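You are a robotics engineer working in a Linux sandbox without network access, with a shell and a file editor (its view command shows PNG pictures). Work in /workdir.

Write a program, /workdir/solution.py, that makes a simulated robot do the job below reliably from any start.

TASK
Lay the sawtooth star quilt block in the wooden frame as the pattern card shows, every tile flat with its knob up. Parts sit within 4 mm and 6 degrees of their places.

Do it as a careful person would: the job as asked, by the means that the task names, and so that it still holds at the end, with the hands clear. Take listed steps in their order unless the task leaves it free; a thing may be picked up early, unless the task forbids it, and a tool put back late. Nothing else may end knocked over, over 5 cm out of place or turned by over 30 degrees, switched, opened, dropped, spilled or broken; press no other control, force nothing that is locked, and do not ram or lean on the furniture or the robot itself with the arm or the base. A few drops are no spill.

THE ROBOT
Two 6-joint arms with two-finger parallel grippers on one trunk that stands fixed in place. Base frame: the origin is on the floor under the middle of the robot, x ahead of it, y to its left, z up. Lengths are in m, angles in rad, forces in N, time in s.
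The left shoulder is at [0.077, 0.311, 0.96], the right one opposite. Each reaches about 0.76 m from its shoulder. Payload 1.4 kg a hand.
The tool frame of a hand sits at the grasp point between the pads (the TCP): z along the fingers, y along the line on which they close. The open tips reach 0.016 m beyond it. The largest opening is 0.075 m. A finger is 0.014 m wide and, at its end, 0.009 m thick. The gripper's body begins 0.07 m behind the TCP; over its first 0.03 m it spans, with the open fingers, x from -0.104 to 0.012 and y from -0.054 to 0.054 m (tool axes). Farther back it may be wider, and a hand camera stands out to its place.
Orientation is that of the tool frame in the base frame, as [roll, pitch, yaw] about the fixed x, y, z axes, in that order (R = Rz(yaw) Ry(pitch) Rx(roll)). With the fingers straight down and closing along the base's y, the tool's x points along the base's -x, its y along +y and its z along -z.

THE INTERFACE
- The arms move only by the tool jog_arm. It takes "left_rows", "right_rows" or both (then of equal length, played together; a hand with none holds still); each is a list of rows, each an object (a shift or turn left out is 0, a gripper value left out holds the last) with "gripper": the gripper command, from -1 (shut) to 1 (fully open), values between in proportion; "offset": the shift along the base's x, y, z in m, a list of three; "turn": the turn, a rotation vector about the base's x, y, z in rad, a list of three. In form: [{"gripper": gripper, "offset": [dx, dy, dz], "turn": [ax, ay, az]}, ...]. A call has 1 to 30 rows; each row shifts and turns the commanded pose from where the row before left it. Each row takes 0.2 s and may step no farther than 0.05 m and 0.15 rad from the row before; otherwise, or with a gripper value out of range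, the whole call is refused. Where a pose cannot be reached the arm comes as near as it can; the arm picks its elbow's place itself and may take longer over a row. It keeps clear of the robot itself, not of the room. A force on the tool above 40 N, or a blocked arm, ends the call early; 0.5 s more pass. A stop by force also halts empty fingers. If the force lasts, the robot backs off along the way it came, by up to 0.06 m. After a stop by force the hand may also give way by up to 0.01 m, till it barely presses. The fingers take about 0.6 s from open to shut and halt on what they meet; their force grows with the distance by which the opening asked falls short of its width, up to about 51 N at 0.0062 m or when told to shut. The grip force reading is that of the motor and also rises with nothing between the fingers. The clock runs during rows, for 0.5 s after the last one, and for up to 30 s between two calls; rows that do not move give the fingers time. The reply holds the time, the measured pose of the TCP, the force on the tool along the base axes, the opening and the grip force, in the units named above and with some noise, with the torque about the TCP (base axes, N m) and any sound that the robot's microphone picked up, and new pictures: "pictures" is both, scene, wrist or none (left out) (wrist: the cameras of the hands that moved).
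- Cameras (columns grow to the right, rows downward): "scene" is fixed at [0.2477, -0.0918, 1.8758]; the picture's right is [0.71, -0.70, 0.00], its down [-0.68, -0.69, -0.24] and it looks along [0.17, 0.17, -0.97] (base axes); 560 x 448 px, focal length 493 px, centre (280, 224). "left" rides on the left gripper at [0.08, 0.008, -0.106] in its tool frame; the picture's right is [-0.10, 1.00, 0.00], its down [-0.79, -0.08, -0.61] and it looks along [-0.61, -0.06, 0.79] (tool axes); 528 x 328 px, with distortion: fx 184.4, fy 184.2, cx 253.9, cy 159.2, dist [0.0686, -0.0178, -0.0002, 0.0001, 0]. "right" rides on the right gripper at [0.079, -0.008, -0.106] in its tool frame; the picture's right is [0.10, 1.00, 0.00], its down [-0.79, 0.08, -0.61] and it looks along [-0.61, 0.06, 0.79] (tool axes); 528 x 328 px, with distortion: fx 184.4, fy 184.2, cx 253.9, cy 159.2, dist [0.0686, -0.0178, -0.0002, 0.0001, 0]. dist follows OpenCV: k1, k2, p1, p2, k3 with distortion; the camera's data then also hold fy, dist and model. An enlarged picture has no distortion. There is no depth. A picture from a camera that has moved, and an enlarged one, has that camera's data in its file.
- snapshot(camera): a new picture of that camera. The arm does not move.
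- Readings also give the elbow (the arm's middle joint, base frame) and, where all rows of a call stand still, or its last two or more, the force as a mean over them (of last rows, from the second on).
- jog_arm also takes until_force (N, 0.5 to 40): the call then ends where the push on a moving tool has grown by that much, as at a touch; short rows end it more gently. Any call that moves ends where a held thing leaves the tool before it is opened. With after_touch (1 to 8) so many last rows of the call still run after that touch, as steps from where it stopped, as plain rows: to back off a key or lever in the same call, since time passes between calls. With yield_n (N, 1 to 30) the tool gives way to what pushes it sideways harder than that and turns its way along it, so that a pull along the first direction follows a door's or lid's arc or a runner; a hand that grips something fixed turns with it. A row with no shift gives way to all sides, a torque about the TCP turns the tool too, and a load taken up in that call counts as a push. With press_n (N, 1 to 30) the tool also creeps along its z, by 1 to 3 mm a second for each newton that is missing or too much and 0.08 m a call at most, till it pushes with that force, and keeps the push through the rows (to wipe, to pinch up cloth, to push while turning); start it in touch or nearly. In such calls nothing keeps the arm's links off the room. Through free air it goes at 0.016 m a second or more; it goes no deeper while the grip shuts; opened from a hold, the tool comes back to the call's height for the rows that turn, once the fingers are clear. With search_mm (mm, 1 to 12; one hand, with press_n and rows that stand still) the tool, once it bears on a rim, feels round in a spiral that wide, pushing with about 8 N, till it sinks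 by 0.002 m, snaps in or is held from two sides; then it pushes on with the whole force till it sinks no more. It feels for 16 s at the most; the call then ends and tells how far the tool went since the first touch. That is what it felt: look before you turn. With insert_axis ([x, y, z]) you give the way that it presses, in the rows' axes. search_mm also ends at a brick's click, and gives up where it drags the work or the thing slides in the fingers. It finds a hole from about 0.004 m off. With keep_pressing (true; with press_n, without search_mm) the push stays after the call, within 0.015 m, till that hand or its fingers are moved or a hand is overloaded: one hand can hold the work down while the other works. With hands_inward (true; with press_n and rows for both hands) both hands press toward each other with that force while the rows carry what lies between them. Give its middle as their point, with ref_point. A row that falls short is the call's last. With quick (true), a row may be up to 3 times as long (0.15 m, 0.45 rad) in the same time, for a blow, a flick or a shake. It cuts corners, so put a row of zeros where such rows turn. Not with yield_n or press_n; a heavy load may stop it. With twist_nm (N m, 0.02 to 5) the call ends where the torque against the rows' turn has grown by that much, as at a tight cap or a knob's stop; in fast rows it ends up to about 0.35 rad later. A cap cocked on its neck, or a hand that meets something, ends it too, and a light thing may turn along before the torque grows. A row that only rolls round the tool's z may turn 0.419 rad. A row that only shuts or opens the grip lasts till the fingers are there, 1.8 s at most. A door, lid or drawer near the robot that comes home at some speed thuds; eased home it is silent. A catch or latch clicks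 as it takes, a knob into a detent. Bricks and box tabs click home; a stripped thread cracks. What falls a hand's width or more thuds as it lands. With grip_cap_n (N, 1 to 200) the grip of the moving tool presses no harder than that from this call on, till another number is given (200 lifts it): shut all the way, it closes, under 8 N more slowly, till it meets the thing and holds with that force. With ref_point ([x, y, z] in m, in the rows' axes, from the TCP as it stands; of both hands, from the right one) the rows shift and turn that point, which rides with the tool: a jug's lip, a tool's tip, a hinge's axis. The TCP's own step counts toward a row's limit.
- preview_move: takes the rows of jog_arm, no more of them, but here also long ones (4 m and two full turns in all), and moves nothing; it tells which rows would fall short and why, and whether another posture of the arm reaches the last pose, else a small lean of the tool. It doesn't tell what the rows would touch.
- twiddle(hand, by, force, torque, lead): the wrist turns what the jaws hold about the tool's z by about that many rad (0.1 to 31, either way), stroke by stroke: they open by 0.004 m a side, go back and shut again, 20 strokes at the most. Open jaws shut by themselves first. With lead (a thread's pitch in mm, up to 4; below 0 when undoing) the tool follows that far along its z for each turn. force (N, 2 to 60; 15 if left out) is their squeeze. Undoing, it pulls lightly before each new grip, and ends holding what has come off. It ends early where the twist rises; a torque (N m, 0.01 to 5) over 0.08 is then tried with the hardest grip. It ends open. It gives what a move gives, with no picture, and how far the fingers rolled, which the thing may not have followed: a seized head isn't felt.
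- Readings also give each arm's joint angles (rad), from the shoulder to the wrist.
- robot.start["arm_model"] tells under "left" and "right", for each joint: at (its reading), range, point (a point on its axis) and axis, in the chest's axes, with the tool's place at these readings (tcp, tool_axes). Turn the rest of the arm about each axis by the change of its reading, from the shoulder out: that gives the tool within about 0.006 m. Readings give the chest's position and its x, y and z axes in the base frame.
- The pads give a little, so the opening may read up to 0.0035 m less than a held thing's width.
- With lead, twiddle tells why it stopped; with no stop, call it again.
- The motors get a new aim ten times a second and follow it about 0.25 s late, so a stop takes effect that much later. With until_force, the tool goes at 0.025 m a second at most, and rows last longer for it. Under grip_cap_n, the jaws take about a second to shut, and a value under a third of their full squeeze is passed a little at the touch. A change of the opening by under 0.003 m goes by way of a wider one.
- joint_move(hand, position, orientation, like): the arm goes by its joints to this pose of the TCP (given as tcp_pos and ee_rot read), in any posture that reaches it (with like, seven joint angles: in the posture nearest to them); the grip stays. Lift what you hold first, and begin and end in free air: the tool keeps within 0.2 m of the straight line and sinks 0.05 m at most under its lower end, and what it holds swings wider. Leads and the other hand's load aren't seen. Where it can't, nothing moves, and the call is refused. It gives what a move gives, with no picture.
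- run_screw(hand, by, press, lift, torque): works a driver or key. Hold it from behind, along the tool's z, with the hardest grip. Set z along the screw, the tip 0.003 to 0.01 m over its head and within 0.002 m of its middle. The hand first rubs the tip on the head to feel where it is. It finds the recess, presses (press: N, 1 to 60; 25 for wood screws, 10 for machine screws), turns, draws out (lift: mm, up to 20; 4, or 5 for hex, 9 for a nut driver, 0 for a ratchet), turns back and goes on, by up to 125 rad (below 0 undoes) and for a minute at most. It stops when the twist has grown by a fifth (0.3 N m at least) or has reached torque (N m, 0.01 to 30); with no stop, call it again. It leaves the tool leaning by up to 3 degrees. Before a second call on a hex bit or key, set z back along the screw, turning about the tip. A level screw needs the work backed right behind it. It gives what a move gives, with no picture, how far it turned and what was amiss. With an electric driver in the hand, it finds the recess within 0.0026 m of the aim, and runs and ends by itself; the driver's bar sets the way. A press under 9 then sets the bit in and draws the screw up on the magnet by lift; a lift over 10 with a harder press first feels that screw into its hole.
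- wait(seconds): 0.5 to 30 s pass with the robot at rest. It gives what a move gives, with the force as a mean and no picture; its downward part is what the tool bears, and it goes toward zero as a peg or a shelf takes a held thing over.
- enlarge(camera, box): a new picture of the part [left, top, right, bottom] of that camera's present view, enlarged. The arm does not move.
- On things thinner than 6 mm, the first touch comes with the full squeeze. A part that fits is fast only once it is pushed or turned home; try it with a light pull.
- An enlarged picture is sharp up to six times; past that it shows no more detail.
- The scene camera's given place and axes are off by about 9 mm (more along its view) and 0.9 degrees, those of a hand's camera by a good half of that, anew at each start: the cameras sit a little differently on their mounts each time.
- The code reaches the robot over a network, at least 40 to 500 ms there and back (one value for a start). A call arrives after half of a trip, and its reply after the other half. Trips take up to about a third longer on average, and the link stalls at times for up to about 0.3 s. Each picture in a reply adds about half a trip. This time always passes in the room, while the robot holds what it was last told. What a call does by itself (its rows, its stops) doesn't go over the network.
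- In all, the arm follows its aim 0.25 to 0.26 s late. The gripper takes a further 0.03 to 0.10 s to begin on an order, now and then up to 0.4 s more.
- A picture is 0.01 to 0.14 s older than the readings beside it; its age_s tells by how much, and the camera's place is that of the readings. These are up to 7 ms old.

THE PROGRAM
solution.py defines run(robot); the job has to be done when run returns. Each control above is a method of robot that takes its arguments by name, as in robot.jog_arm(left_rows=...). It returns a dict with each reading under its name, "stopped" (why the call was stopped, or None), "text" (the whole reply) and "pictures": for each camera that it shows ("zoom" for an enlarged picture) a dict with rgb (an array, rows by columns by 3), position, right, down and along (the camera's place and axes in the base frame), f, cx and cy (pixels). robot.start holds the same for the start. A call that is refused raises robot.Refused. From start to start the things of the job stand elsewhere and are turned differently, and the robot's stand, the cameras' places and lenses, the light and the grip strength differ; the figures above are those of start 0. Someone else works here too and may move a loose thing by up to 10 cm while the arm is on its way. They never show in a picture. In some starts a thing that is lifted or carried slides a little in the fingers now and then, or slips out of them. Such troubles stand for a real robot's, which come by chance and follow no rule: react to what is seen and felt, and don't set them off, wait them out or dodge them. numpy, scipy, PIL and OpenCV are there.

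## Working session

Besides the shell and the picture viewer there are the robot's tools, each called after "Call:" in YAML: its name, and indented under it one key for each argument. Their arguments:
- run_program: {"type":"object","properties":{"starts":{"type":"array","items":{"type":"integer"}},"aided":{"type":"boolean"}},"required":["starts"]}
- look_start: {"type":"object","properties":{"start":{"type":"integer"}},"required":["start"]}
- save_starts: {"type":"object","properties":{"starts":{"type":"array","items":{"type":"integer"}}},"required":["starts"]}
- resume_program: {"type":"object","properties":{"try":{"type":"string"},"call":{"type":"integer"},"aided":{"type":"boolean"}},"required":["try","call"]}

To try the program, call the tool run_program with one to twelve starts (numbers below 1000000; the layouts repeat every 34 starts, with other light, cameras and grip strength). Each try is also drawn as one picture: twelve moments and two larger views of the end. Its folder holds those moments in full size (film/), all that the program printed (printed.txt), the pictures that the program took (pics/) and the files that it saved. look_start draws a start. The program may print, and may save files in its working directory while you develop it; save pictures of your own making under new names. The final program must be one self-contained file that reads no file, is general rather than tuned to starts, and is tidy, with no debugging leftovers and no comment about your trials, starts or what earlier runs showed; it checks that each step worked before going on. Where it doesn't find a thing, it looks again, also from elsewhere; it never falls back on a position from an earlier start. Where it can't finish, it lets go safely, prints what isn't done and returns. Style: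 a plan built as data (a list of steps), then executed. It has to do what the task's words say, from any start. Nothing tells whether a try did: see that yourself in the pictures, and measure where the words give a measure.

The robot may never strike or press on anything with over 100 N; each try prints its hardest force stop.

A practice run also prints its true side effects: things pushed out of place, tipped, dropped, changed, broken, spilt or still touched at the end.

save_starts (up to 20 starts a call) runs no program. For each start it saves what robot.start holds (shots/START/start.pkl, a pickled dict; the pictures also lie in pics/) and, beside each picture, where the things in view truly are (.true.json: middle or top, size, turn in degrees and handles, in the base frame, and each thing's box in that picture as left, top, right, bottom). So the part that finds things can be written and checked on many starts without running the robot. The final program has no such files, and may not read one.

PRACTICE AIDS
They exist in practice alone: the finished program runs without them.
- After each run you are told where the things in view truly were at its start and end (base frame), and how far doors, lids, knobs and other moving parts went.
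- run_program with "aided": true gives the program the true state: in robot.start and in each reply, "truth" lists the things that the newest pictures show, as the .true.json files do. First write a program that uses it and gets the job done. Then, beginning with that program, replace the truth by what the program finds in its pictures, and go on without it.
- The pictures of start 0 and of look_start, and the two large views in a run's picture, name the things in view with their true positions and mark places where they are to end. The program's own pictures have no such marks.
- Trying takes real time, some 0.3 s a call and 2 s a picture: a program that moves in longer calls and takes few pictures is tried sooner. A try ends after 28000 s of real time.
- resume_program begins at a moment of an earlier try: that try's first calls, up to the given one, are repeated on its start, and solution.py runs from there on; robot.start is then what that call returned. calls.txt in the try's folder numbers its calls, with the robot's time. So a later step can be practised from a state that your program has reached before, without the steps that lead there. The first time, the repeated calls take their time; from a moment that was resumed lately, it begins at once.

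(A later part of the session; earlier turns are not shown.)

```bash
cd /workdir && cat src/c_vision.py
```

```text
# ---------------------------------------------------------------- pictures

def colour_measure(rgb, name):
    """How much each pixel is of a tile colour (0 to 1), or how white, or pale: white and not brown."""
    if name == "white":
        return rgb.min(-1) / 100
    if name == "pale":
        return rgb.min(-1) / 100 - np.clip(rgb @ [16, -32, 16] / (rgb.sum(-1) + 30), 0, 0.7)
    r, g, b = np.moveaxis(rgb / (rgb.max(-1, keepdims=True) + 12), -1, 0)
    if name == "blue":
        excess = (np.minimum(b - r, 2 * (b - g)) - 0.22) / 0.24
    elif name == "green":
        excess = (np.minimum(g - r, g - b) - 0.14) / 0.16
    elif name == "red":
        excess = (r - g - abs(g - b) - 0.35) / 0.24
    else:
        excess = (g - b - np.maximum(r - g, 2 * (g - r)) - 0.29) / 0.24
    return np.clip(excess + 0.5, 0, 1)


class View:
    """An undistorted picture, its camera's pose and the parts of it that are hidden."""

    def __init__(self, picture, camera, hand=None):
        self.rgb = cv2.GaussianBlur(picture["rgb"].astype(np.float32), (0, 0), 0.7)
        self.f = picture["f"]
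        self.centre = np.array([picture["cx"], picture["cy"]]) - 0.5
        self.camera, self.hand = camera, hand
        self.hidden = np.zeros(self.rgb.shape[:2], np.uint8)
        self.measures = {}

    def measure(self, name):
        if name not in self.measures:
            self.measures[name] = colour_measure(self.rgb, name).astype(np.float32)
        return self.measures[name]

    def local(self, points):
        return (np.asarray(points) - self.camera[:3, 3]) @ self.camera[:3, :3]

    def project(self, points):
        local = self.local(points)
        return local[..., :2] / np.maximum(local[..., 2:], 0.01) * self.f + self.centre

    def on_level(self, pixel, height):
        """Where a pixel's ray meets the level plane at this height."""
        ray = self.camera[:3, :3] @ np.r_[(pixel - self.centre) / self.f, 1]
        return self.camera[:3, 3] + ray * (height - self.camera[2, 3]) / min(ray[2], -1e-3)

    def sample(self, image, pixels, outside=0):
        return cv2.remap(image, pixels.astype(np.float32), None, cv2.INTER_LINEAR,
                         borderValue=[outside] * 3)

    def sees(self, pixels):
        """Which pixels of a two-dimensional array are in the picture and not hidden."""
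        return self.sample(self.hidden, pixels, 255) == 0

    def covering(self, bodies):
        """The hidden parts together with these convex bodies."""
        hidden = self.hidden.copy()
        for body in bodies:
            fill(hidden, self.project(body), 255, 2)
        return hidden


def fill(image, pixels, value, margin=0):
    """Paint the convex hull of the pixels."""
    hull = cv2.convexHull(np.round(np.clip(pixels, -9000, 9000) * 16).astype(np.int32))
    cv2.fillConvexPoly(image, hull, value, shift=4)
    if margin:
        cv2.polylines(image, [hull], True, value, 2 * margin, shift=4)


def across_edges(view, pose, edges):
    """The pixels of an edge model's samples and their outward normals in the picture."""
    pixels = view.project(apply(pose, edges[:, :3]))
    tangents = view.project(apply(pose, edges[:, :3] + 1e-3 * edges[:, 3:6])) - pixels
    outward = view.project(apply(pose, edges[:, :3] + 1e-3 * edges[:, 6:9])) - pixels
    normals = tangents[:, ::-1] * [1, -1] / (norm(tangents, axis=1)[:, None] + 1e-12)
    return pixels, normals * np.where((normals * outward).sum(1) < 0, -1, 1)[:, None]


def find_edges(view, pose, edges, reach, colour, hidden, fine):
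    """Search across each sample of an edge model for the kind of edge that its mark names.

    A fine search ends on the steepest step of the picture itself, which no threshold shifts.
    Gives the visible samples, their normals, the pixels found and which were found."""
    pixels, normals = across_edges(view, pose, edges)
    offsets = np.arange(-reach - 1.5, reach + 1.6, 0.5)
    lines = pixels[:, None] + normals[:, None] * offsets[:, None]
    clear = view.sample(hidden, lines, 255) == 0
    visible = clear[:, len(offsets) // 2]
    rgb, measure = view.sample(view.rgb, lines), view.sample(view.measure(colour), lines)
    steps = norm(rgb[:, :-4] - rgb[:, 4:], axis=2) / 60
    darker, fall = (rgb[:, :-4].max(2) - rgb[:, 4:].max(2)) / 60, measure[:, :-4] - measure[:, 4:]
    rows, marks = np.arange(len(edges)), edges[:, 9].astype(int)
    signs = np.stack([steps, steps, darker, fall, fall])[marks, rows] * (clear[:, :-4] & clear[:, 4:])
    sharp = steps if fine else signs
    before, peak, after = sharp[:, :-2], sharp[:, 1:-1], sharp[:, 2:]
    offsets, signs = offsets[3:-3], signs[:, 1:-1]
    peaks = (peak >= before) & (peak > after) & (signs > np.maximum(0.3 * signs.max(1, keepdims=True), 0.12))
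    scores = peaks * np.where(marks[:, None] == FACE_ENDS, reach + 1 - offsets, signs * (1 - 0.4 * (offsets / reach) ** 2))
    best = scores.argmax(1)
    shifts = 0.25 * (before - after) / np.minimum(before - 2 * peak + after, -1e-6)
    found = scores[rows, best] > 0
    targets = pixels + normals * (found * (offsets[best] + shifts[rows, best]))[:, None]
    return edges[visible, :3], normals[visible], targets[visible], found[visible]


@dataclass
class Fit:
    pose: np.ndarray
    support: float          # the share of the visible edge samples that the picture bears out
    samples: int
    information: np.ndarray


def fit_model(view, pose, edges_from, colour, reach, slack, hidden=None):
    """Fit an edge model's pose, coarse to fine. slack: how far it may be off, by axis."""
    hidden = view.hidden if hidden is None else hidden
    guess, stiffness = pose, np.diag(1 / np.square(slack))
    stages = [(reach * share, False) for share in (1, 0.7, 0.5, 0.3, 0.15) if reach * share > 3.5]
    for reach, fine in stages + [(3.5, False), (3.5, True), (2.5, True), (1.5, True), (1.5, True)]:
        reach = round(reach * 2) / 2
        edges = edges_from(apply(inv(pose), view.camera[:3, 3]))
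        edges = edges[edges[:, 9] <= COLOUR_ENDS if fine else edges[:, 9] >= COLOUR_ENDS]
        points, normals, targets, found = find_edges(view, pose, edges, reach, colour, hidden, fine)
        if found.sum() < 12:
            return Fit(pose, 0.0, 0, stiffness)
        scale = reach / 4
        for _ in range(4):
            world = apply(pose, points)
            local = view.local(world)
            errors = ((view.project(world) - targets) * normals).sum(1)
            slopes = np.c_[normals, -(normals * local[:, :2]).sum(1) / local[:, 2]]
            slopes = slopes * view.f / local[:, 2:] @ view.camera[:3, :3].T
            jacobian = np.c_[np.cross(world - pose[:3, 3], slopes), slopes]
            weights = found / (scale ** 2 + errors ** 2) / 4
            information = jacobian.T * weights @ jacobian
            pull = jacobian.T @ (weights * errors) + stiffness @ difference(pose, guess)
            pose = nudged(pose, -np.linalg.solve(information + stiffness, pull))
    return Fit(pose, float(np.mean(found & (abs(errors) < 0.8))), len(points), information)


def slack_of(tilt, yaw, level, height):
    return np.array([tilt, tilt, yaw, level, level, height])


def fit_from_afar(view, guess, edges_from, colour, error, slack, hidden):
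    """Fit a model from a guess that is off by about error, trying several starts."""
    reach = error * view.f / norm(view.local(guess[:3, 3]))
    edges = edges_from(apply(inv(guess), view.camera[:3, 3]))
    edges = edges[edges[:, 9] >= COLOUR_ENDS]
    pixels, outward = across_edges(view, guess, edges)
    spread = np.linspace(-reach, reach, 25)
    shifts = np.stack(np.meshgrid(spread, spread), -1).reshape(-1, 1, 2)
    soft = cv2.GaussianBlur(view.measure(colour), (0, 0), max(reach / 14, 1))
    falls = view.sample(soft, pixels + shifts - 3 * outward) - view.sample(soft, pixels + shifts + 3 * outward)
    scores = (falls * (view.sample(hidden, pixels + shifts, 255) == 0)).sum(1)
    shift = view.camera[:3, :2] @ shifts[scores.argmax(), 0] * view.local(guess[:3, 3])[2] / view.f
    shifted = nudged(guess, np.r_[0, 0, 0, shift])
    fits = [fit_model(view, start, edges_from, colour, max(reach * share, 4), slack, hidden)
            for start, share in ((shifted, 0.2), (shifted, 0.5), (guess, 0.3))]
    return max(fits, key=lambda fit: fit.support * fit.samples)


def fit_frame(view, guess, error, bodies=()):
    """The frame's pose; the bodies hide parts of it."""
    slack = slack_of(3 * error, 0.1, 2 * error, 2 * error)
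    return fit_from_afar(view, guess, frame_edges, "pale", error, slack, view.covering(bodies))


def spot_frame(view, height):
    """A rough pose of the frame, by the best match of its sunflower plate seen from above."""
    cell = 0.002
    template = np.zeros((240, 240), np.float32)
    fill(template, ring(4)[:, :2] @ [[1, 1], [-1, 1]] * PLATE_HALF / cell * 4 + 119.5, 1.0)
    cv2.circle(template, (120, 120), int(0.033 / cell * 4), 0.0, -1)
    xs, ys = np.arange(0.1, 0.9, cell), np.arange(-0.6, 0.6, cell)
    grid = np.stack([*np.meshgrid(xs, ys), np.full((len(ys), len(xs)), height + FRAME_TOP)], -1)
    pixels = view.project(grid)
    above = np.where(view.sees(pixels), view.sample(view.measure("white"), pixels), 0.9)
    best = (-np.inf, None)
    for yaw in np.arange(-45, 45, 7.5):
        turned = cv2.warpAffine(template, cv2.getRotationMatrix2D((119.5, 119.5), -yaw, 1), (240, 240))
        turned = cv2.resize(turned, (60, 60), interpolation=cv2.INTER_AREA)
        scores = cv2.matchTemplate(above.astype(np.float32), turned, cv2.TM_CCOEFF_NORMED)
        _, score, _, (i, j) = cv2.minMaxLoc(scores)
        if score > best[0]:
            best = (score, flat_pose((xs[i] + 29.5 * cell, ys[j] + 29.5 * cell, height), np.radians(yaw)))
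    return best[1]


def tile_mask(view, body, pose, shape, origin=0, zoom=1):
    """A tile's picture: 1 on its body, -1 on its knob, 0 elsewhere."""
    mask = np.zeros(shape, np.float32)
    for part, value in ((body, 1), (knob_body(), -1)):
        fill(mask, (view.project(apply(pose, part)) - origin) * zoom, value)
    return mask


def fit_tile(view, colour, guess, error, slack, hidden=None, sunk=False):
    """A tile's pose. Its support also counts the colour on its top and the lack of it on its knob."""
    kind = KIND_OF[colour]
    reach = error * view.f / norm(view.local(guess[:3, 3]))
    fit = fit_model(view, guess, lambda eye: tile_edges(kind, eye, sunk), colour, reach, slack, hidden)
    if fit.samples:
        mask = tile_mask(view, tile_body(kind)[-len(OUTLINES[kind]):], fit.pose, view.hidden.shape)
        mask[(view.hidden if hidden is None else hidden) > 0] = 0
        coloured = view.measure(colour) > 0.5
        fit.support *= coloured[mask > 0].sum() / max((mask > 0).sum(), 1)
        fit.support *= 1 - coloured[mask < 0].sum() / max((mask < 0).sum(), 1)
    return fit


def spot_tile(view, colour, place, within, hidden=None):
    """The best fit of a tile of this colour that lies, in any pose, near place."""
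    kind = KIND_OF[colour]
    hidden = view.hidden if hidden is None else hidden
    depth, middle = view.local(place)[2], view.project(place)
    zoom = depth / view.f / 0.0016
    half, extra = 36, int(within / 0.0016)
    size = 2 * (half + extra) + 1
    pixels = (np.stack(np.meshgrid(*[np.arange(size)] * 2), -1) - half - extra) / zoom + middle
    patch = (2 * view.sample(view.measure(colour), pixels) - 1) * (view.sample(hidden, pixels, 255) == 0)
    guesses = []
    for tilt in [np.zeros(3), *(ring(6) * 0.42)]:
        for yaw in np.arange(0, np.pi / 2 if kind == "square" else 2 * np.pi, np.pi / 12):
            pose = nudged(flat_pose(place, yaw), np.r_[tilt, 0, 0, 0])
            if apply(inv(pose), view.camera[:3, 3])[2] < 2 * KNOB_TOP:
                continue
            mask = tile_mask(view, tile_body(kind), pose, (2 * half + 1,) * 2, middle - half / zoom, zoom)
            mask -= 0.5 * (cv2.dilate(abs(mask), np.ones((5, 5))) - abs(mask))
            _, score, _, corner = cv2.minMaxLoc(cv2.matchTemplate(patch, mask, cv2.TM_CCORR))
            shift = view.camera[:3, :2] @ (np.array(corner) - extra) * 0.0016
            guesses.append((score / norm(mask) * (0.95 if tilt.any() else 1),
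                            nudged(pose, np.r_[0, 0, 0, shift])))
    guesses.sort(key=lambda guess: -guess[0])
    fits = [fit_tile(view, colour, pose, 0.006, slack_of(0.4, 0.5, 0.03, 0.025), hidden)
            for _, pose in guesses[:10]]
    return max(fits, key=lambda fit: fit.support, default=Fit(flat_pose(place), 0.0, 0, None))


def colour_patches(view, colour, height, hidden):
    """Where patches of a colour and of about a tile's size lie, taken to be at this height."""
    mask = ((view.measure(colour) > 0.5) & (hidden == 0)).astype(np.uint8)
    mask = cv2.morphologyEx(mask, cv2.MORPH_OPEN, np.ones((2, 2), np.uint8))
    _, _, stats, middles = cv2.connectedComponentsWithStats(mask)
    places = []
    for pixels, middle in zip(stats[1:, cv2.CC_STAT_AREA], middles[1:]):
        place = view.on_level(middle, height)
        if 0.00016 < pixels * (view.local(place)[2] / view.f) ** 2 < 0.008:
            places.append(place)
    return places


def many_coloured(view):
    """The outlines of the patches in which at least three of the tiles' colours meet."""
    masks = np.array([view.measure(colour) > 0.5 for colour in KIND_OF])
    joined = cv2.morphologyEx(masks.any(0).astype(np.uint8), cv2.MORPH_CLOSE, np.ones((5, 5), np.uint8))
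    outlines = []
    for contour in cv2.findContours(joined, cv2.RETR_EXTERNAL, cv2.CHAIN_APPROX_NONE)[0]:
        inside = cv2.drawContours(np.zeros_like(joined), [contour], 0, 1, -1) > 0
        if inside.sum() > 250 and (masks[:, inside].mean(1) > 0.05).sum() >= 3:
            outlines.append(cv2.convexHull(contour)[:, 0].astype(np.float32))
    return sorted(outlines, key=cv2.contourArea, reverse=True)


def read_block(view, outline, slots):
    """The card's pose (x up, z out of its face) and the colour it shows in each slot, or None."""
    corners = cv2.approxPolyDP(outline, 0.03 * cv2.arcLength(outline, True), True)[:, 0]
    if len(corners) != 4:
        return None
    corners = corners[::-1] if cv2.contourArea(corners, True) > 0 else corners
    block = np.c_[square_outline(CARD_BLOCK / 2), np.zeros(4)]
    lens = np.array([[view.f, 0, view.centre[0]], [0, view.f, view.centre[1]], [0, 0, 1]])
    _, turn, shift = cv2.solvePnP(block, corners.astype(float), lens, None, flags=cv2.SOLVEPNP_SQPNP)
    card = view.camera @ make_pose(turn, shift[:, 0])
    card = max((card @ flat_pose((0, 0, 0), quarter * np.pi / 2) for quarter in range(4)), key=lambda pose: pose[2, 0])
    colours = []
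    for slot in slots:
        spots = (slot.pose[:3, 3] + ring(12) * 0.0095) * [1, 1, 0] * CARD_BLOCK / (2 * FRAME_INNER)
        pixels = view.project(apply(card, spots))[None]
        shares = {colour: view.sample(view.measure(colour), pixels).mean()
                  for colour in KIND_OF if KIND_OF[colour] == slot.kind}
        colours.append(max(shares, key=shares.get))
        if shares[colours[-1]] < 0.5:
            return None
    return (card, colours) if all(colours.count(colour) == 4 for colour in KIND_OF) else None
```

```bash
cd /workdir && cat src/d_arm.py src/e_routes.py
```

```text
# ---------------------------------------------------------------- the arms

# Joints, from the trunk out: swing, shoulder, elbow, wrist pitch, wrist yaw, wrist roll.
ROOTS = {"left": np.array([0.06, 0.3, 0.96]), "right": np.array([0.06, -0.3, 0.96])}
OUTWARD = {"left": 1, "right": -1}
SHOULDER_OUT, UPPER_ARM, FOREARM, WRIST, STRAIGHT = 0.02, 0.264, 0.2522, 0.074, 0.2402
WRIST_TO_TCP = np.array([0.044, 0.0, 0.1663])
LOWER = np.array([-2.3, -1.3, STRAIGHT + 0.1, -1.46, -1.4, -1.96])
UPPER = np.array([2.3, 1.98, 2.85, 1.46, 1.4, 1.96])
SHOULDER = 1

# A joint at rest sticks until its aim is farther off than its friction band. A brief pulse
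# of the aim past a threshold moves it by a share of the excess; the first two need two rows.
BAND = np.array([0.007, 0.029, 0.017, 0.021, 0.017, 0.016])
BAND_MIDDLE = np.array([0, -0.003, -0.004, 0, 0, 0])
PULSE_THRESHOLD = np.array([0.009, 0.038, 0.028, 0.029, 0.026, 0.024])
PULSE_SHARE = np.array([0.8, 1.1, 0.5, 0.4, 0.35, 0.5])
PULSE_SCATTER = np.array([0.003, 0.0025, 0.003, 0.0012, 0.0015, 0.0015])
PULSE_LONG = np.array([1, 1, 0, 0, 0, 0])
PULSE_LIMIT = 0.022

# The hand, in the tool frame. A finger: (z, x of its far edge, thickness), from the tip back.
FINGER = [(0.016, -0.0061, 0.0027), (-0.01, -0.0254, 0.0074), (-0.07, -0.07, 0.031)]
FINGER_NEAR = 0.0061
PALM = prism(np.array([[-0.104, -0.054], [0.012, -0.054], [0.012, 0.054], [-0.104, 0.054]]), -0.1, -0.07)
CAMERA = np.array([[x, y, z] for x, z in ((0.097, -0.093), (0.111, -0.111)) for y in (-0.03, 0, 0.03)])
WIDEST = 0.075


def hand_pose(place, heading, lean):
    """The fingers point down and, by lean, toward heading; the camera is behind them."""
    return flat_pose(place, heading) @ make_pose((0, np.pi - lean, 0))


def forward(side, joints):
    swing, upper, elbow, pitch, yaw, roll = joints
    angles = np.array([upper, upper + elbow - STRAIGHT, upper + elbow + pitch])
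    links = np.array([UPPER_ARM, FOREARM, WRIST])
    wrist = (SHOULDER_OUT + links @ np.sin(angles), 0, links @ np.cos(angles))
    return (flat_pose(ROOTS[side], swing) @ make_pose((0, angles[2], 0), wrist) @ make_pose((-yaw, 0, 0))
            @ make_pose((0, 0, roll)) @ make_pose(shift=WRIST_TO_TCP))


def inverse(side, hands):
    """The joints for one or many poses; out of reach, the elbow is bent the wrong way."""
    axes = hands[..., :3, :3]
    x, y, z = np.moveaxis(hands[..., :3, 3] - axes @ WRIST_TO_TCP - ROOTS[side], -1, 0)
    swing = np.arctan2(y, x)
    cos, sin = np.cos(swing)[..., None], np.sin(swing)[..., None]
    ahead, left = cos * axes[..., 0, :] + sin * axes[..., 1, :], cos * axes[..., 1, :] - sin * axes[..., 0, :]
    down = np.arctan2(ahead[..., 2], axes[..., 2, 2]) % (2 * np.pi)
    out, z = np.hypot(x, y) - SHOULDER_OUT - WRIST * np.sin(down), z - WRIST * np.cos(down)
    stretch = (out ** 2 + z ** 2 - UPPER_ARM ** 2 - FOREARM ** 2) / (2 * UPPER_ARM * FOREARM)
    bend = np.arccos(np.clip(stretch, -1, 1)) - np.maximum(stretch - 1, 0)
    upper = np.arctan2(out, z) - np.arctan2(FOREARM * np.sin(bend), UPPER_ARM + FOREARM * np.cos(bend))
    return np.stack([swing, upper, bend + STRAIGHT, down - upper - bend - STRAIGHT,
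                     np.arcsin(np.clip(left[..., 2], -1, 1)), np.arctan2(left[..., 0], left[..., 1])], -1)


def gravity_levers(joints):
    """Roughly how the arm's weight bears on each joint."""
    upper, elbow, pitch = np.moveaxis(joints[..., 1:4], -1, 0)
    hand = 0.15 * np.sin(upper + elbow + pitch)
    fore = hand + 0.38 * np.sin(upper + elbow - STRAIGHT)
    return np.stack([0 * hand, fore + 0.53 * np.sin(upper), fore, hand, 0 * hand, 0 * hand], -1)


def finger_bodies(width):
    """Convex pieces of both fingers, in the tool frame."""
    slices = [[(x, width / 2 + y, z) for x in (far, FINGER_NEAR) for y in (0, thick)] for z, far, thick in FINGER]
    return [np.array(slices[i] + slices[i + 1]) * [1, sign, 1] for i in (0, 1) for sign in (1, -1)]


def finger_edges(width):
    """The outline of the open fingers as their own camera sees it."""
    (tip, far, thick), (back, back_far, back_thick) = FINGER[:2]
    corners = np.array([(back_far, 0, back), (far, 0, tip), (FINGER_NEAR, 0, tip), (FINGER_NEAR, thick, tip),
                        (FINGER_NEAR, back_thick, back)]) + [0, width / 2, 0]
    inward = np.array([(0, 1, 0), (0, 1, 0), (0, 0, -1), (0, -1, 0)])
    return np.vstack([edge(corners[i] * mirror, corners[i + 1] * mirror, inward[i] * mirror, number, COLOUR_ENDS)
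                      for mirror in ([1, 1, 1], [1, -1, 1]) for i, number in enumerate((20, 10, 4, 20))])


class Calibration:
    """A Kalman filter over the small errors of both arms and over the frame's pose."""

    ARM_SPREAD = np.repeat([0.035, 0.025, 0.007, 0.0015, 0.015, 0.006], [6, 6, 3, 3, 3, 3])
    PARTS = {"left": slice(0, 24), "right": slice(24, 48)}
    NOISE = np.repeat([0.006, 0.0012], 3)

    def __init__(self):
        self.state = np.r_[np.zeros(48), 0.45, 0.0, 0.75, 0.0]
        self.covariance = np.diag(np.r_[self.ARM_SPREAD, self.ARM_SPREAD, 0.3, 0.3, 0.02, 1.0] ** 2)

    def errors(self, side, state=None):
        """An arm's joint offsets, its sag, and the misplacement of its tool and of its root."""
        own = (self.state if state is None else state)[self.PARTS[side]]
        root = make_pose(own[18:21], own[21:] + ROOTS[side]) @ make_pose(shift=-ROOTS[side])
        return own[:6], own[6:12], make_pose(own[12:15], own[15:18]), root

    def hand(self, side, joints, state=None):
        """Where the hand truly is when the joints read so."""
        offsets, sag, tool, root = self.errors(side, state)
        return root @ forward(side, joints + offsets + sag * gravity_levers(joints)) @ tool

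    def joints(self, side, hands):
        offsets, sag, tool, root = self.errors(side)
        joints = inverse(side, inv(root) @ hands @ inv(tool)) - offsets
        return joints - sag * gravity_levers(joints)

    def frame(self, state=None):
        *place, yaw = (self.state if state is None else state)[48:]
        return flat_pose(place, yaw)

    def learn(self, side, joints, view, fit):
        """Take in one sight of the frame."""
        seen = inv(view.hand) @ fit.pose

        def miss(state):
            return difference(self.hand(side, joints, state) @ seen, self.frame(state))

        error = miss(self.state)
        slopes = np.array([miss(self.state + step) - error for step in np.eye(52) * 1e-6]).T / 1e-6
        noise = np.diag(self.NOISE ** 2) + 4 * inv(fit.information)
        wander = [0.001, 0.001, 0, 0.006]
        spread = slopes @ self.covariance @ slopes.T + noise
        if error @ np.linalg.solve(spread, error) > 30:
            wander = [0.1, 0.1, 0, 0.5]
        self.covariance[48:, 48:] += np.diag(np.square(wander))
        gain = self.covariance @ slopes.T @ inv(slopes @ self.covariance @ slopes.T + noise)
        self.state = self.state - gain @ error
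        self.covariance = self.covariance - gain @ slopes @ self.covariance


class Link:
    """The robot, with its newest readings."""

    def __init__(self, robot):
        self.robot, self.readings = robot, robot.start

    def call(self, control, **arguments):
        try:
            reply = getattr(self.robot, control)(**arguments)
        except self.robot.Refused as refusal:
            raise Trouble(f"{control} was refused: {refusal}") from None
        if "left_tcp_pos" in reply:
            self.readings = reply
        return reply


def camera_pose(picture):
    axes = np.array([picture["right"], picture["down"], picture["along"]]).T
    return make_pose(Rotation.from_matrix(axes).as_rotvec(), picture["position"])


class Arm:
    """One arm: moves that allow for its joints' friction, its gripper and its camera."""

    def __init__(self, link, side, calibration):
        self.link, self.side, self.calibration = link, side, calibration
        picture = link.readings["pictures"][side]
        self.mount = inv(self.read_pose()) @ camera_pose(picture)
        self.lens, self.picture_size = picture, picture["rgb"].shape[1::-1]
        self.aim, self.aim_sure = self.joints, False        # the commanded joints
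        self.thresholds = np.array([PULSE_THRESHOLD] * 2)
        self.tile = self.grip = None    # the held tile and its pose in the tool frame

    def read_pose(self):
        turn = Rotation.from_euler("xyz", self.link.readings[f"{self.side}_ee_rot"])
        return make_pose(turn.as_rotvec(), self.link.readings[f"{self.side}_tcp_pos"])

    @property
    def joints(self):
        return inverse(self.side, self.read_pose())

    @property
    def hand(self):
        return self.calibration.hand(self.side, self.joints)

    @property
    def width(self):
        return self.link.readings[f"{self.side}_gripper_width"]

    def joints_for(self, hand):
        return np.clip(self.calibration.joints(self.side, hand), LOWER - 0.03, UPPER + 0.03)

    def jacobian(self, point):
        """How a pose that rides with the tool moves with each joint."""
        joints, here = self.joints, self.hand @ point
        return np.array([difference(self.calibration.hand(self.side, joints + step) @ point, here)
                         for step in np.eye(6) * 1e-5]).T / 1e-5

    def take_command(self):
        """Give the arm an absolute aim where it stands; rows only count from the last aim."""
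        aim = self.joints + BAND_MIDDLE
        pose = forward(self.side, aim)
        with suppress(Trouble):
            self.link.call("joint_move", hand=self.side, position=pose[:3, 3].tolist(),
                           orientation=Rotation.from_matrix(pose[:3, :3]).as_euler("xyz").tolist(),
                           like=list(self.link.readings[f"{self.side}_joint angles"]))
            self.aim, self.aim_sure = aim, True
        dbg("take command", self.side, self.aim_sure)  #D

    def rows_to(self, aim):
        """The fewest rows that take the commanded joints evenly to aim."""
        for parts in count(1):
            poses = [forward(self.side, joints) for joints in np.linspace(self.aim, aim, parts + 1)]
            steps = list(map(difference, poses[1:], poses))
            if all(norm(step[:3]) < 0.148 and norm(step[3:]) < 0.049 for step in steps):
                self.aim = aim
                return [{"turn": step[:3].tolist(), "offset": step[3:].tolist()} for step in steps]

    def send(self, aims, width=None):
        """Play joint aims, a row each. Tells why the arm stopped or fell short, if it did."""
        if not self.aim_sure:
            self.take_command()
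        rows = [row for aim in aims for row in self.rows_to(aim)]
        if width is not None:
            rows[0]["gripper"] = 2 * width / WIDEST - 1
        for first in range(0, len(rows), 30):
            reply = self.link.call("jog_arm", **{f"{self.side}_rows": rows[first:first + 30]})
            mishap = reply["stopped"] or next((line for line in reply["text"].splitlines() if "out of reach" in line), None)
            if mishap:
                dbg("STOP", self.side, mishap[:300], self.joints)  #D
                self.aim, self.aim_sure = self.joints, False
                return mishap
        return None

    def set_width(self, width):
        self.send([self.joints + BAND_MIDDLE] * 3, width)

    def follow(self, path, width=None, pace=1.0):
        """Move through a finely spaced joint path, each aim led by the joint's friction."""
        poses = [forward(self.side, joints) for joints in path]
        steps = np.array(list(map(difference, poses[1:], poses)))
        lengths = np.maximum(norm(steps[:, :3], axis=1) / 0.11, norm(steps[:, 3:], axis=1) / 0.036) / pace
        lengths = np.r_[0, np.cumsum(lengths + 1e-9)]
        speeds = np.array([0.5] + [1] * int(np.ceil(max(lengths[-1] - 1.35, 0))) + [0.6, 0.25])
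        marks = np.cumsum(speeds) / speeds.sum() * lengths[-1]
        rows = np.array([np.interp(marks, lengths, joint) for joint in path.T]).T
        leads = BAND * np.clip(np.diff(rows, axis=0, prepend=path[:1]) / 0.0003, -1, 1)
        aims = rows + BAND_MIDDLE + leads
        stopped = self.send([*aims, aims[-1]], width)
        record("moves", side=self.side, start=path[0], goal=path[-1], lead=leads[-1], aim=aims[-1], q=self.joints, stopped=stopped, last=rows[-1] - rows[-2])  #D
        if stopped and norm(difference(self.read_pose(), poses[-1])[3:]) > 0.02:
            raise Trouble(f"the {self.side} arm was stopped: {stopped}")

    def straight(self, start, end):
        """The joint path on which the hand goes straight between two poses."""
        step = difference(end, start)
        return self.joints_for(np.array([nudged(start, step * share) for share in np.linspace(0, 1, 9)]))

    def slide(self, hand, width=None):
        """A short, slow, straight move."""
        path = self.straight(self.hand, hand)
        self.follow(np.vstack([self.joints, path[1:]]), width, 0.5)

    def lowest(self, hand):
        bodies = [*finger_bodies(self.width)[:2], PALM, CAMERA]
        if self.tile:
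            bodies.append(apply(self.grip, tile_body(self.tile.kind)))
        return apply(hand, np.vstack(bodies))[:, 2].min()

    def travel(self, hand, clearance, width=None):
        """Go up to where all of the hand is above clearance, across, and down to a pose."""
        def above(pose):
            return raised(pose, max(clearance - self.lowest(pose), 0))

        up, down = self.straight(self.hand, above(self.hand)), self.straight(above(hand), hand)
        across = np.linspace(up[-1], down[0], 40)
        for joints in across[1:-1]:
            for _ in range(3):
                lack = clearance - self.lowest(self.calibration.hand(self.side, joints))
                joints[SHOULDER] -= max(lack, 0) / 0.45
        self.follow(np.vstack([self.joints, up[1:], across, down]), width)

    def pulse(self, step):
        """Turn the joints by a few milliradians each, and learn their thresholds from it."""
        step = step / max(1, abs(step).max() / PULSE_LIMIT)
        start, which = self.joints, ((step > 0).astype(int), np.arange(6))
        swing = np.sign(step) * self.thresholds[which] + step / PULSE_SHARE
        middle = start + BAND_MIDDLE
        self.send([middle, middle + swing * PULSE_LONG, middle + swing, middle])
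        short = (step - (self.joints - start)) * np.sign(step) / PULSE_SHARE
        self.thresholds[which] += np.clip(0.5 * short, -0.004, 0.004)
        self.thresholds = np.clip(self.thresholds, 0.4 * PULSE_THRESHOLD, PULSE_THRESHOLD + 0.025)
        record("pulses", side=self.side, start=start, step=step, swing=swing, got=self.joints - start)  #D

    def trim(self, point, goal, weights, pulses=4):
        """Pulse a pose that rides with the tool toward goal, till its weighted error is under 1.

        Each pulse uses the set of joints that promises the least error, their scatter included."""
        for _ in range(pulses):
            error = weights @ difference(goal, self.hand @ point)
            if norm(error) < 1:
                break
            slopes = weights @ self.jacobian(point)
            options = []
            for used in np.ndindex(*[2] * 6):
                part = slopes * used
                step = np.linalg.solve(part.T @ part + np.eye(6) / 0.04 ** 2, part.T @ error)
                cost = norm(error - part @ step) ** 2 + norm(part * PULSE_SCATTER) ** 2 + norm(step / 0.04) ** 2
                options.append((cost, step))
            step = min(options, key=lambda option: option[0])[1]
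            if not step.any():
                break
            self.pulse(step)

    def look(self, toward=None, span=None):
        """A picture: the whole, or a part span pixels wide about a place in the tool frame."""
        size = np.array(self.picture_size)
        box = [0, 0, *size.tolist()]
        if toward is not None:
            local = apply(inv(self.mount), toward)
            middle = local[:2] / max(local[2], 0.01) * self.lens["f"] + [self.lens["cx"], self.lens["cy"]]
            part = size * np.clip(span / size[0], 1 / 6, 1)
            corner = np.clip(middle - part / 2, 0, size - part)
            box = np.r_[corner, corner + part].astype(int).tolist()
        picture = self.link.call("enlarge", camera=self.side, box=box)["pictures"]["zoom"]
        hand = self.hand
        view = View(picture, hand @ self.mount, hand)
        view.hidden = view.covering([apply(hand, body) for body in [*finger_bodies(self.width), PALM]])
        record("views", side=self.side, q=self.joints, width=self.width, picture=picture, camera=view.camera, hand=hand, grip=self.grip, frame=self.calibration.frame(), time=self.link.readings["time_s"])  #D
        return view

    def look_at(self, place, size):
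        """A picture of about this size around a place."""
        toward = apply(inv(self.hand), place)
        return self.look(toward, size * self.lens["f"] / apply(inv(self.mount), toward)[2])

    def find_fingers(self):
        """Correct the camera's place on the hand by where it sees the open fingers."""
        view = self.look((0, 0, 0.005), 200)
        edges = finger_edges(self.width)
        slack = np.repeat([0.004, 0.02], 3)
        fit = fit_from_afar(view, view.hand, lambda eye: edges, "white", 0.016, slack, 0 * view.hidden)
        dbg("fingers", self.side, fit.support, 1000 * (inv(view.hand) @ fit.pose)[:3, 3])  #D
        if fit.support < 0.8:
            return False
        self.mount[:3, 3] -= (inv(view.hand) @ fit.pose)[:3, 3]
        return True


# ---------------------------------------------------------------- choosing grasps and routes

HEADINGS = np.arange(24) * np.pi / 12
LEANS = np.radians([-20, -10, 0, 6, 12, 18, 24, 30, 35, 40, 44, 47])
OPENING = 0.03          # of the fingers about a knob
RELAY_COST = 2.5        # of setting a tile down on its way, to take it anew


def grasp_pose(heading, lean):
    """The hand's pose in a tile's axes: the pads on the knob, the tips just over the tile."""
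    pad, tips = 0.009, 0.0025
    height = TILE_THICK + tips + (FINGER[0][0] - pad) * np.cos(lean) + FINGER_NEAR * abs(np.sin(lean))
    return hand_pose((0, 0, height), heading, lean) @ make_pose(shift=(0, 0, -pad))


GRASPS = np.array([[grasp_pose(heading, lean) for lean in LEANS] for heading in HEADINGS])
BULK = np.vstack([CAMERA, PALM[:4], (PALM[:4] + np.roll(PALM[:4], 1, 0)) / 2])
TIPS = np.array([(x, sign * (OPENING / 2 + thick / 2), z) for z, far, thick in FINGER[:2]
                 for x in (far, FINGER_NEAR) for sign in (1, -1)])


@dataclass
class Room:
    """What a hand has to keep clear of."""
    frame: np.ndarray
    card: np.ndarray
    tiles: list = field(default_factory=list)       # poses

    def clearance(self, points):
        """How far the points stay off the board, the frame, the tiles and the card."""
        x, y, z = np.moveaxis(apply(inv(self.frame), points), -1, 0)
        clear = np.minimum(z, np.maximum(np.maximum(abs(x), abs(y)) - FRAME_OUTER, z - FRAME_TOP))
        for pose in self.tiles:
            off = points - pose[:3, 3]
            clear = np.minimum(clear, np.maximum(norm(off[..., :2], axis=-1) - 0.025, off[..., 2] - KNOB_TOP))
        if self.card is not None:
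            x, y, z = np.moveaxis(apply(inv(self.card), points), -1, 0)
            clear = np.minimum(clear, np.maximum(np.maximum(abs(y) - 1.4 * CARD_BLOCK, x - 0.8 * CARD_BLOCK), z))
        return clear

    def cost(self, arm, hands):
        """How awkward each of these poses is for an arm; infinite if it cannot take it."""
        joints = arm.calibration.joints(arm.side, hands)
        margins = np.minimum(joints - LOWER, UPPER - joints)
        cost = 6 * (np.maximum([0.3, 0.2, 0.55, 0.3, 0.3, 0.3] - margins, 0) ** 2).sum(-1)
        cost += 0.6 * joints[..., 4] ** 2 + 0.06 * joints[..., 5] ** 2 + 3 * (1 + hands[..., 2, 2])
        cost[margins.min(-1) < 0] = np.inf
        open_ = np.isfinite(cost)
        axes, places = np.swapaxes(hands[open_][:, :3, :3], 1, 2), hands[open_][:, None, :3, 3]
        clear = self.clearance(BULK @ axes + places).min(-1)
        crowding = np.where(clear > 0.002, 2 * np.maximum(1 - clear / 0.03, 0) ** 2, np.inf)
        for pose in self.tiles:
            off = TIPS @ axes + places - apply(pose, UP * KNOB_TOP)
            crowding += 2 * ((norm(off[..., :2], axis=-1) < KNOB_RADIUS + 0.006) & (off[..., 2] < 0.003)).any(-1)
        cost[open_] += crowding
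        return cost


class Routes:
    """The least cost of getting a tile into a slot, directly or by way of free spots."""

    def __init__(self, arms, room, slot, spots, spot_costs):
        self.room, self.spots = room, spots
        self.goals = [room.frame @ pose for pose in slot.turns()]
        self.holding = {arm: room.cost(arm, np.array(self.goals)[:, None, None] @ GRASPS).min(0) for arm in arms}
        turned = (np.arange(len(HEADINGS))[:, None] + np.arange(len(HEADINGS))) % len(HEADINGS)
        at_spots = {arm: costs[:, turned] for arm, costs in spot_costs.items()}  # spot, yaw, heading, lean
        for _ in range(2):
            self.lying = np.min([(at_spots[arm] + self.holding[arm]).min((2, 3)) for arm in arms], 0)
            self.lying += RELAY_COST + np.array([extra for _, extra in spots])[:, None]
            for arm in arms:
                onward = (at_spots[arm] + self.lying[:, :, None, None]).min((0, 1))
                self.holding[arm] = np.minimum(self.holding[arm], onward)

    def best_grasp(self, arm, pose, room, staying=0.0):
        """The cost and the grasp with which an arm best takes a tile; staying favours its posture."""
        hands = pose @ GRASPS
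        costs = room.cost(arm, hands) + self.holding[arm]
        costs += staying * norm(hands[..., :3, :3] - arm.hand[:3, :3], axis=(-1, -2))
        best = np.unravel_index(costs.argmin(), costs.shape)
        return costs[best], GRASPS[best]

    def destination(self, arm):
        """Where the arm best puts the tile that it holds, and whether that is the slot."""
        poses = self.goals + [flat_pose(place, yaw) for place, _ in self.spots for yaw in HEADINGS]
        costs = self.room.cost(arm, np.array(poses) @ inv(arm.grip))
        costs[len(self.goals):] += np.minimum(self.lying.ravel(), 100)
        if not np.isfinite(costs.min()):
            raise Trouble("there is nowhere to put the tile")
        return poses[costs.argmin()], costs.argmin() < len(self.goals)
```

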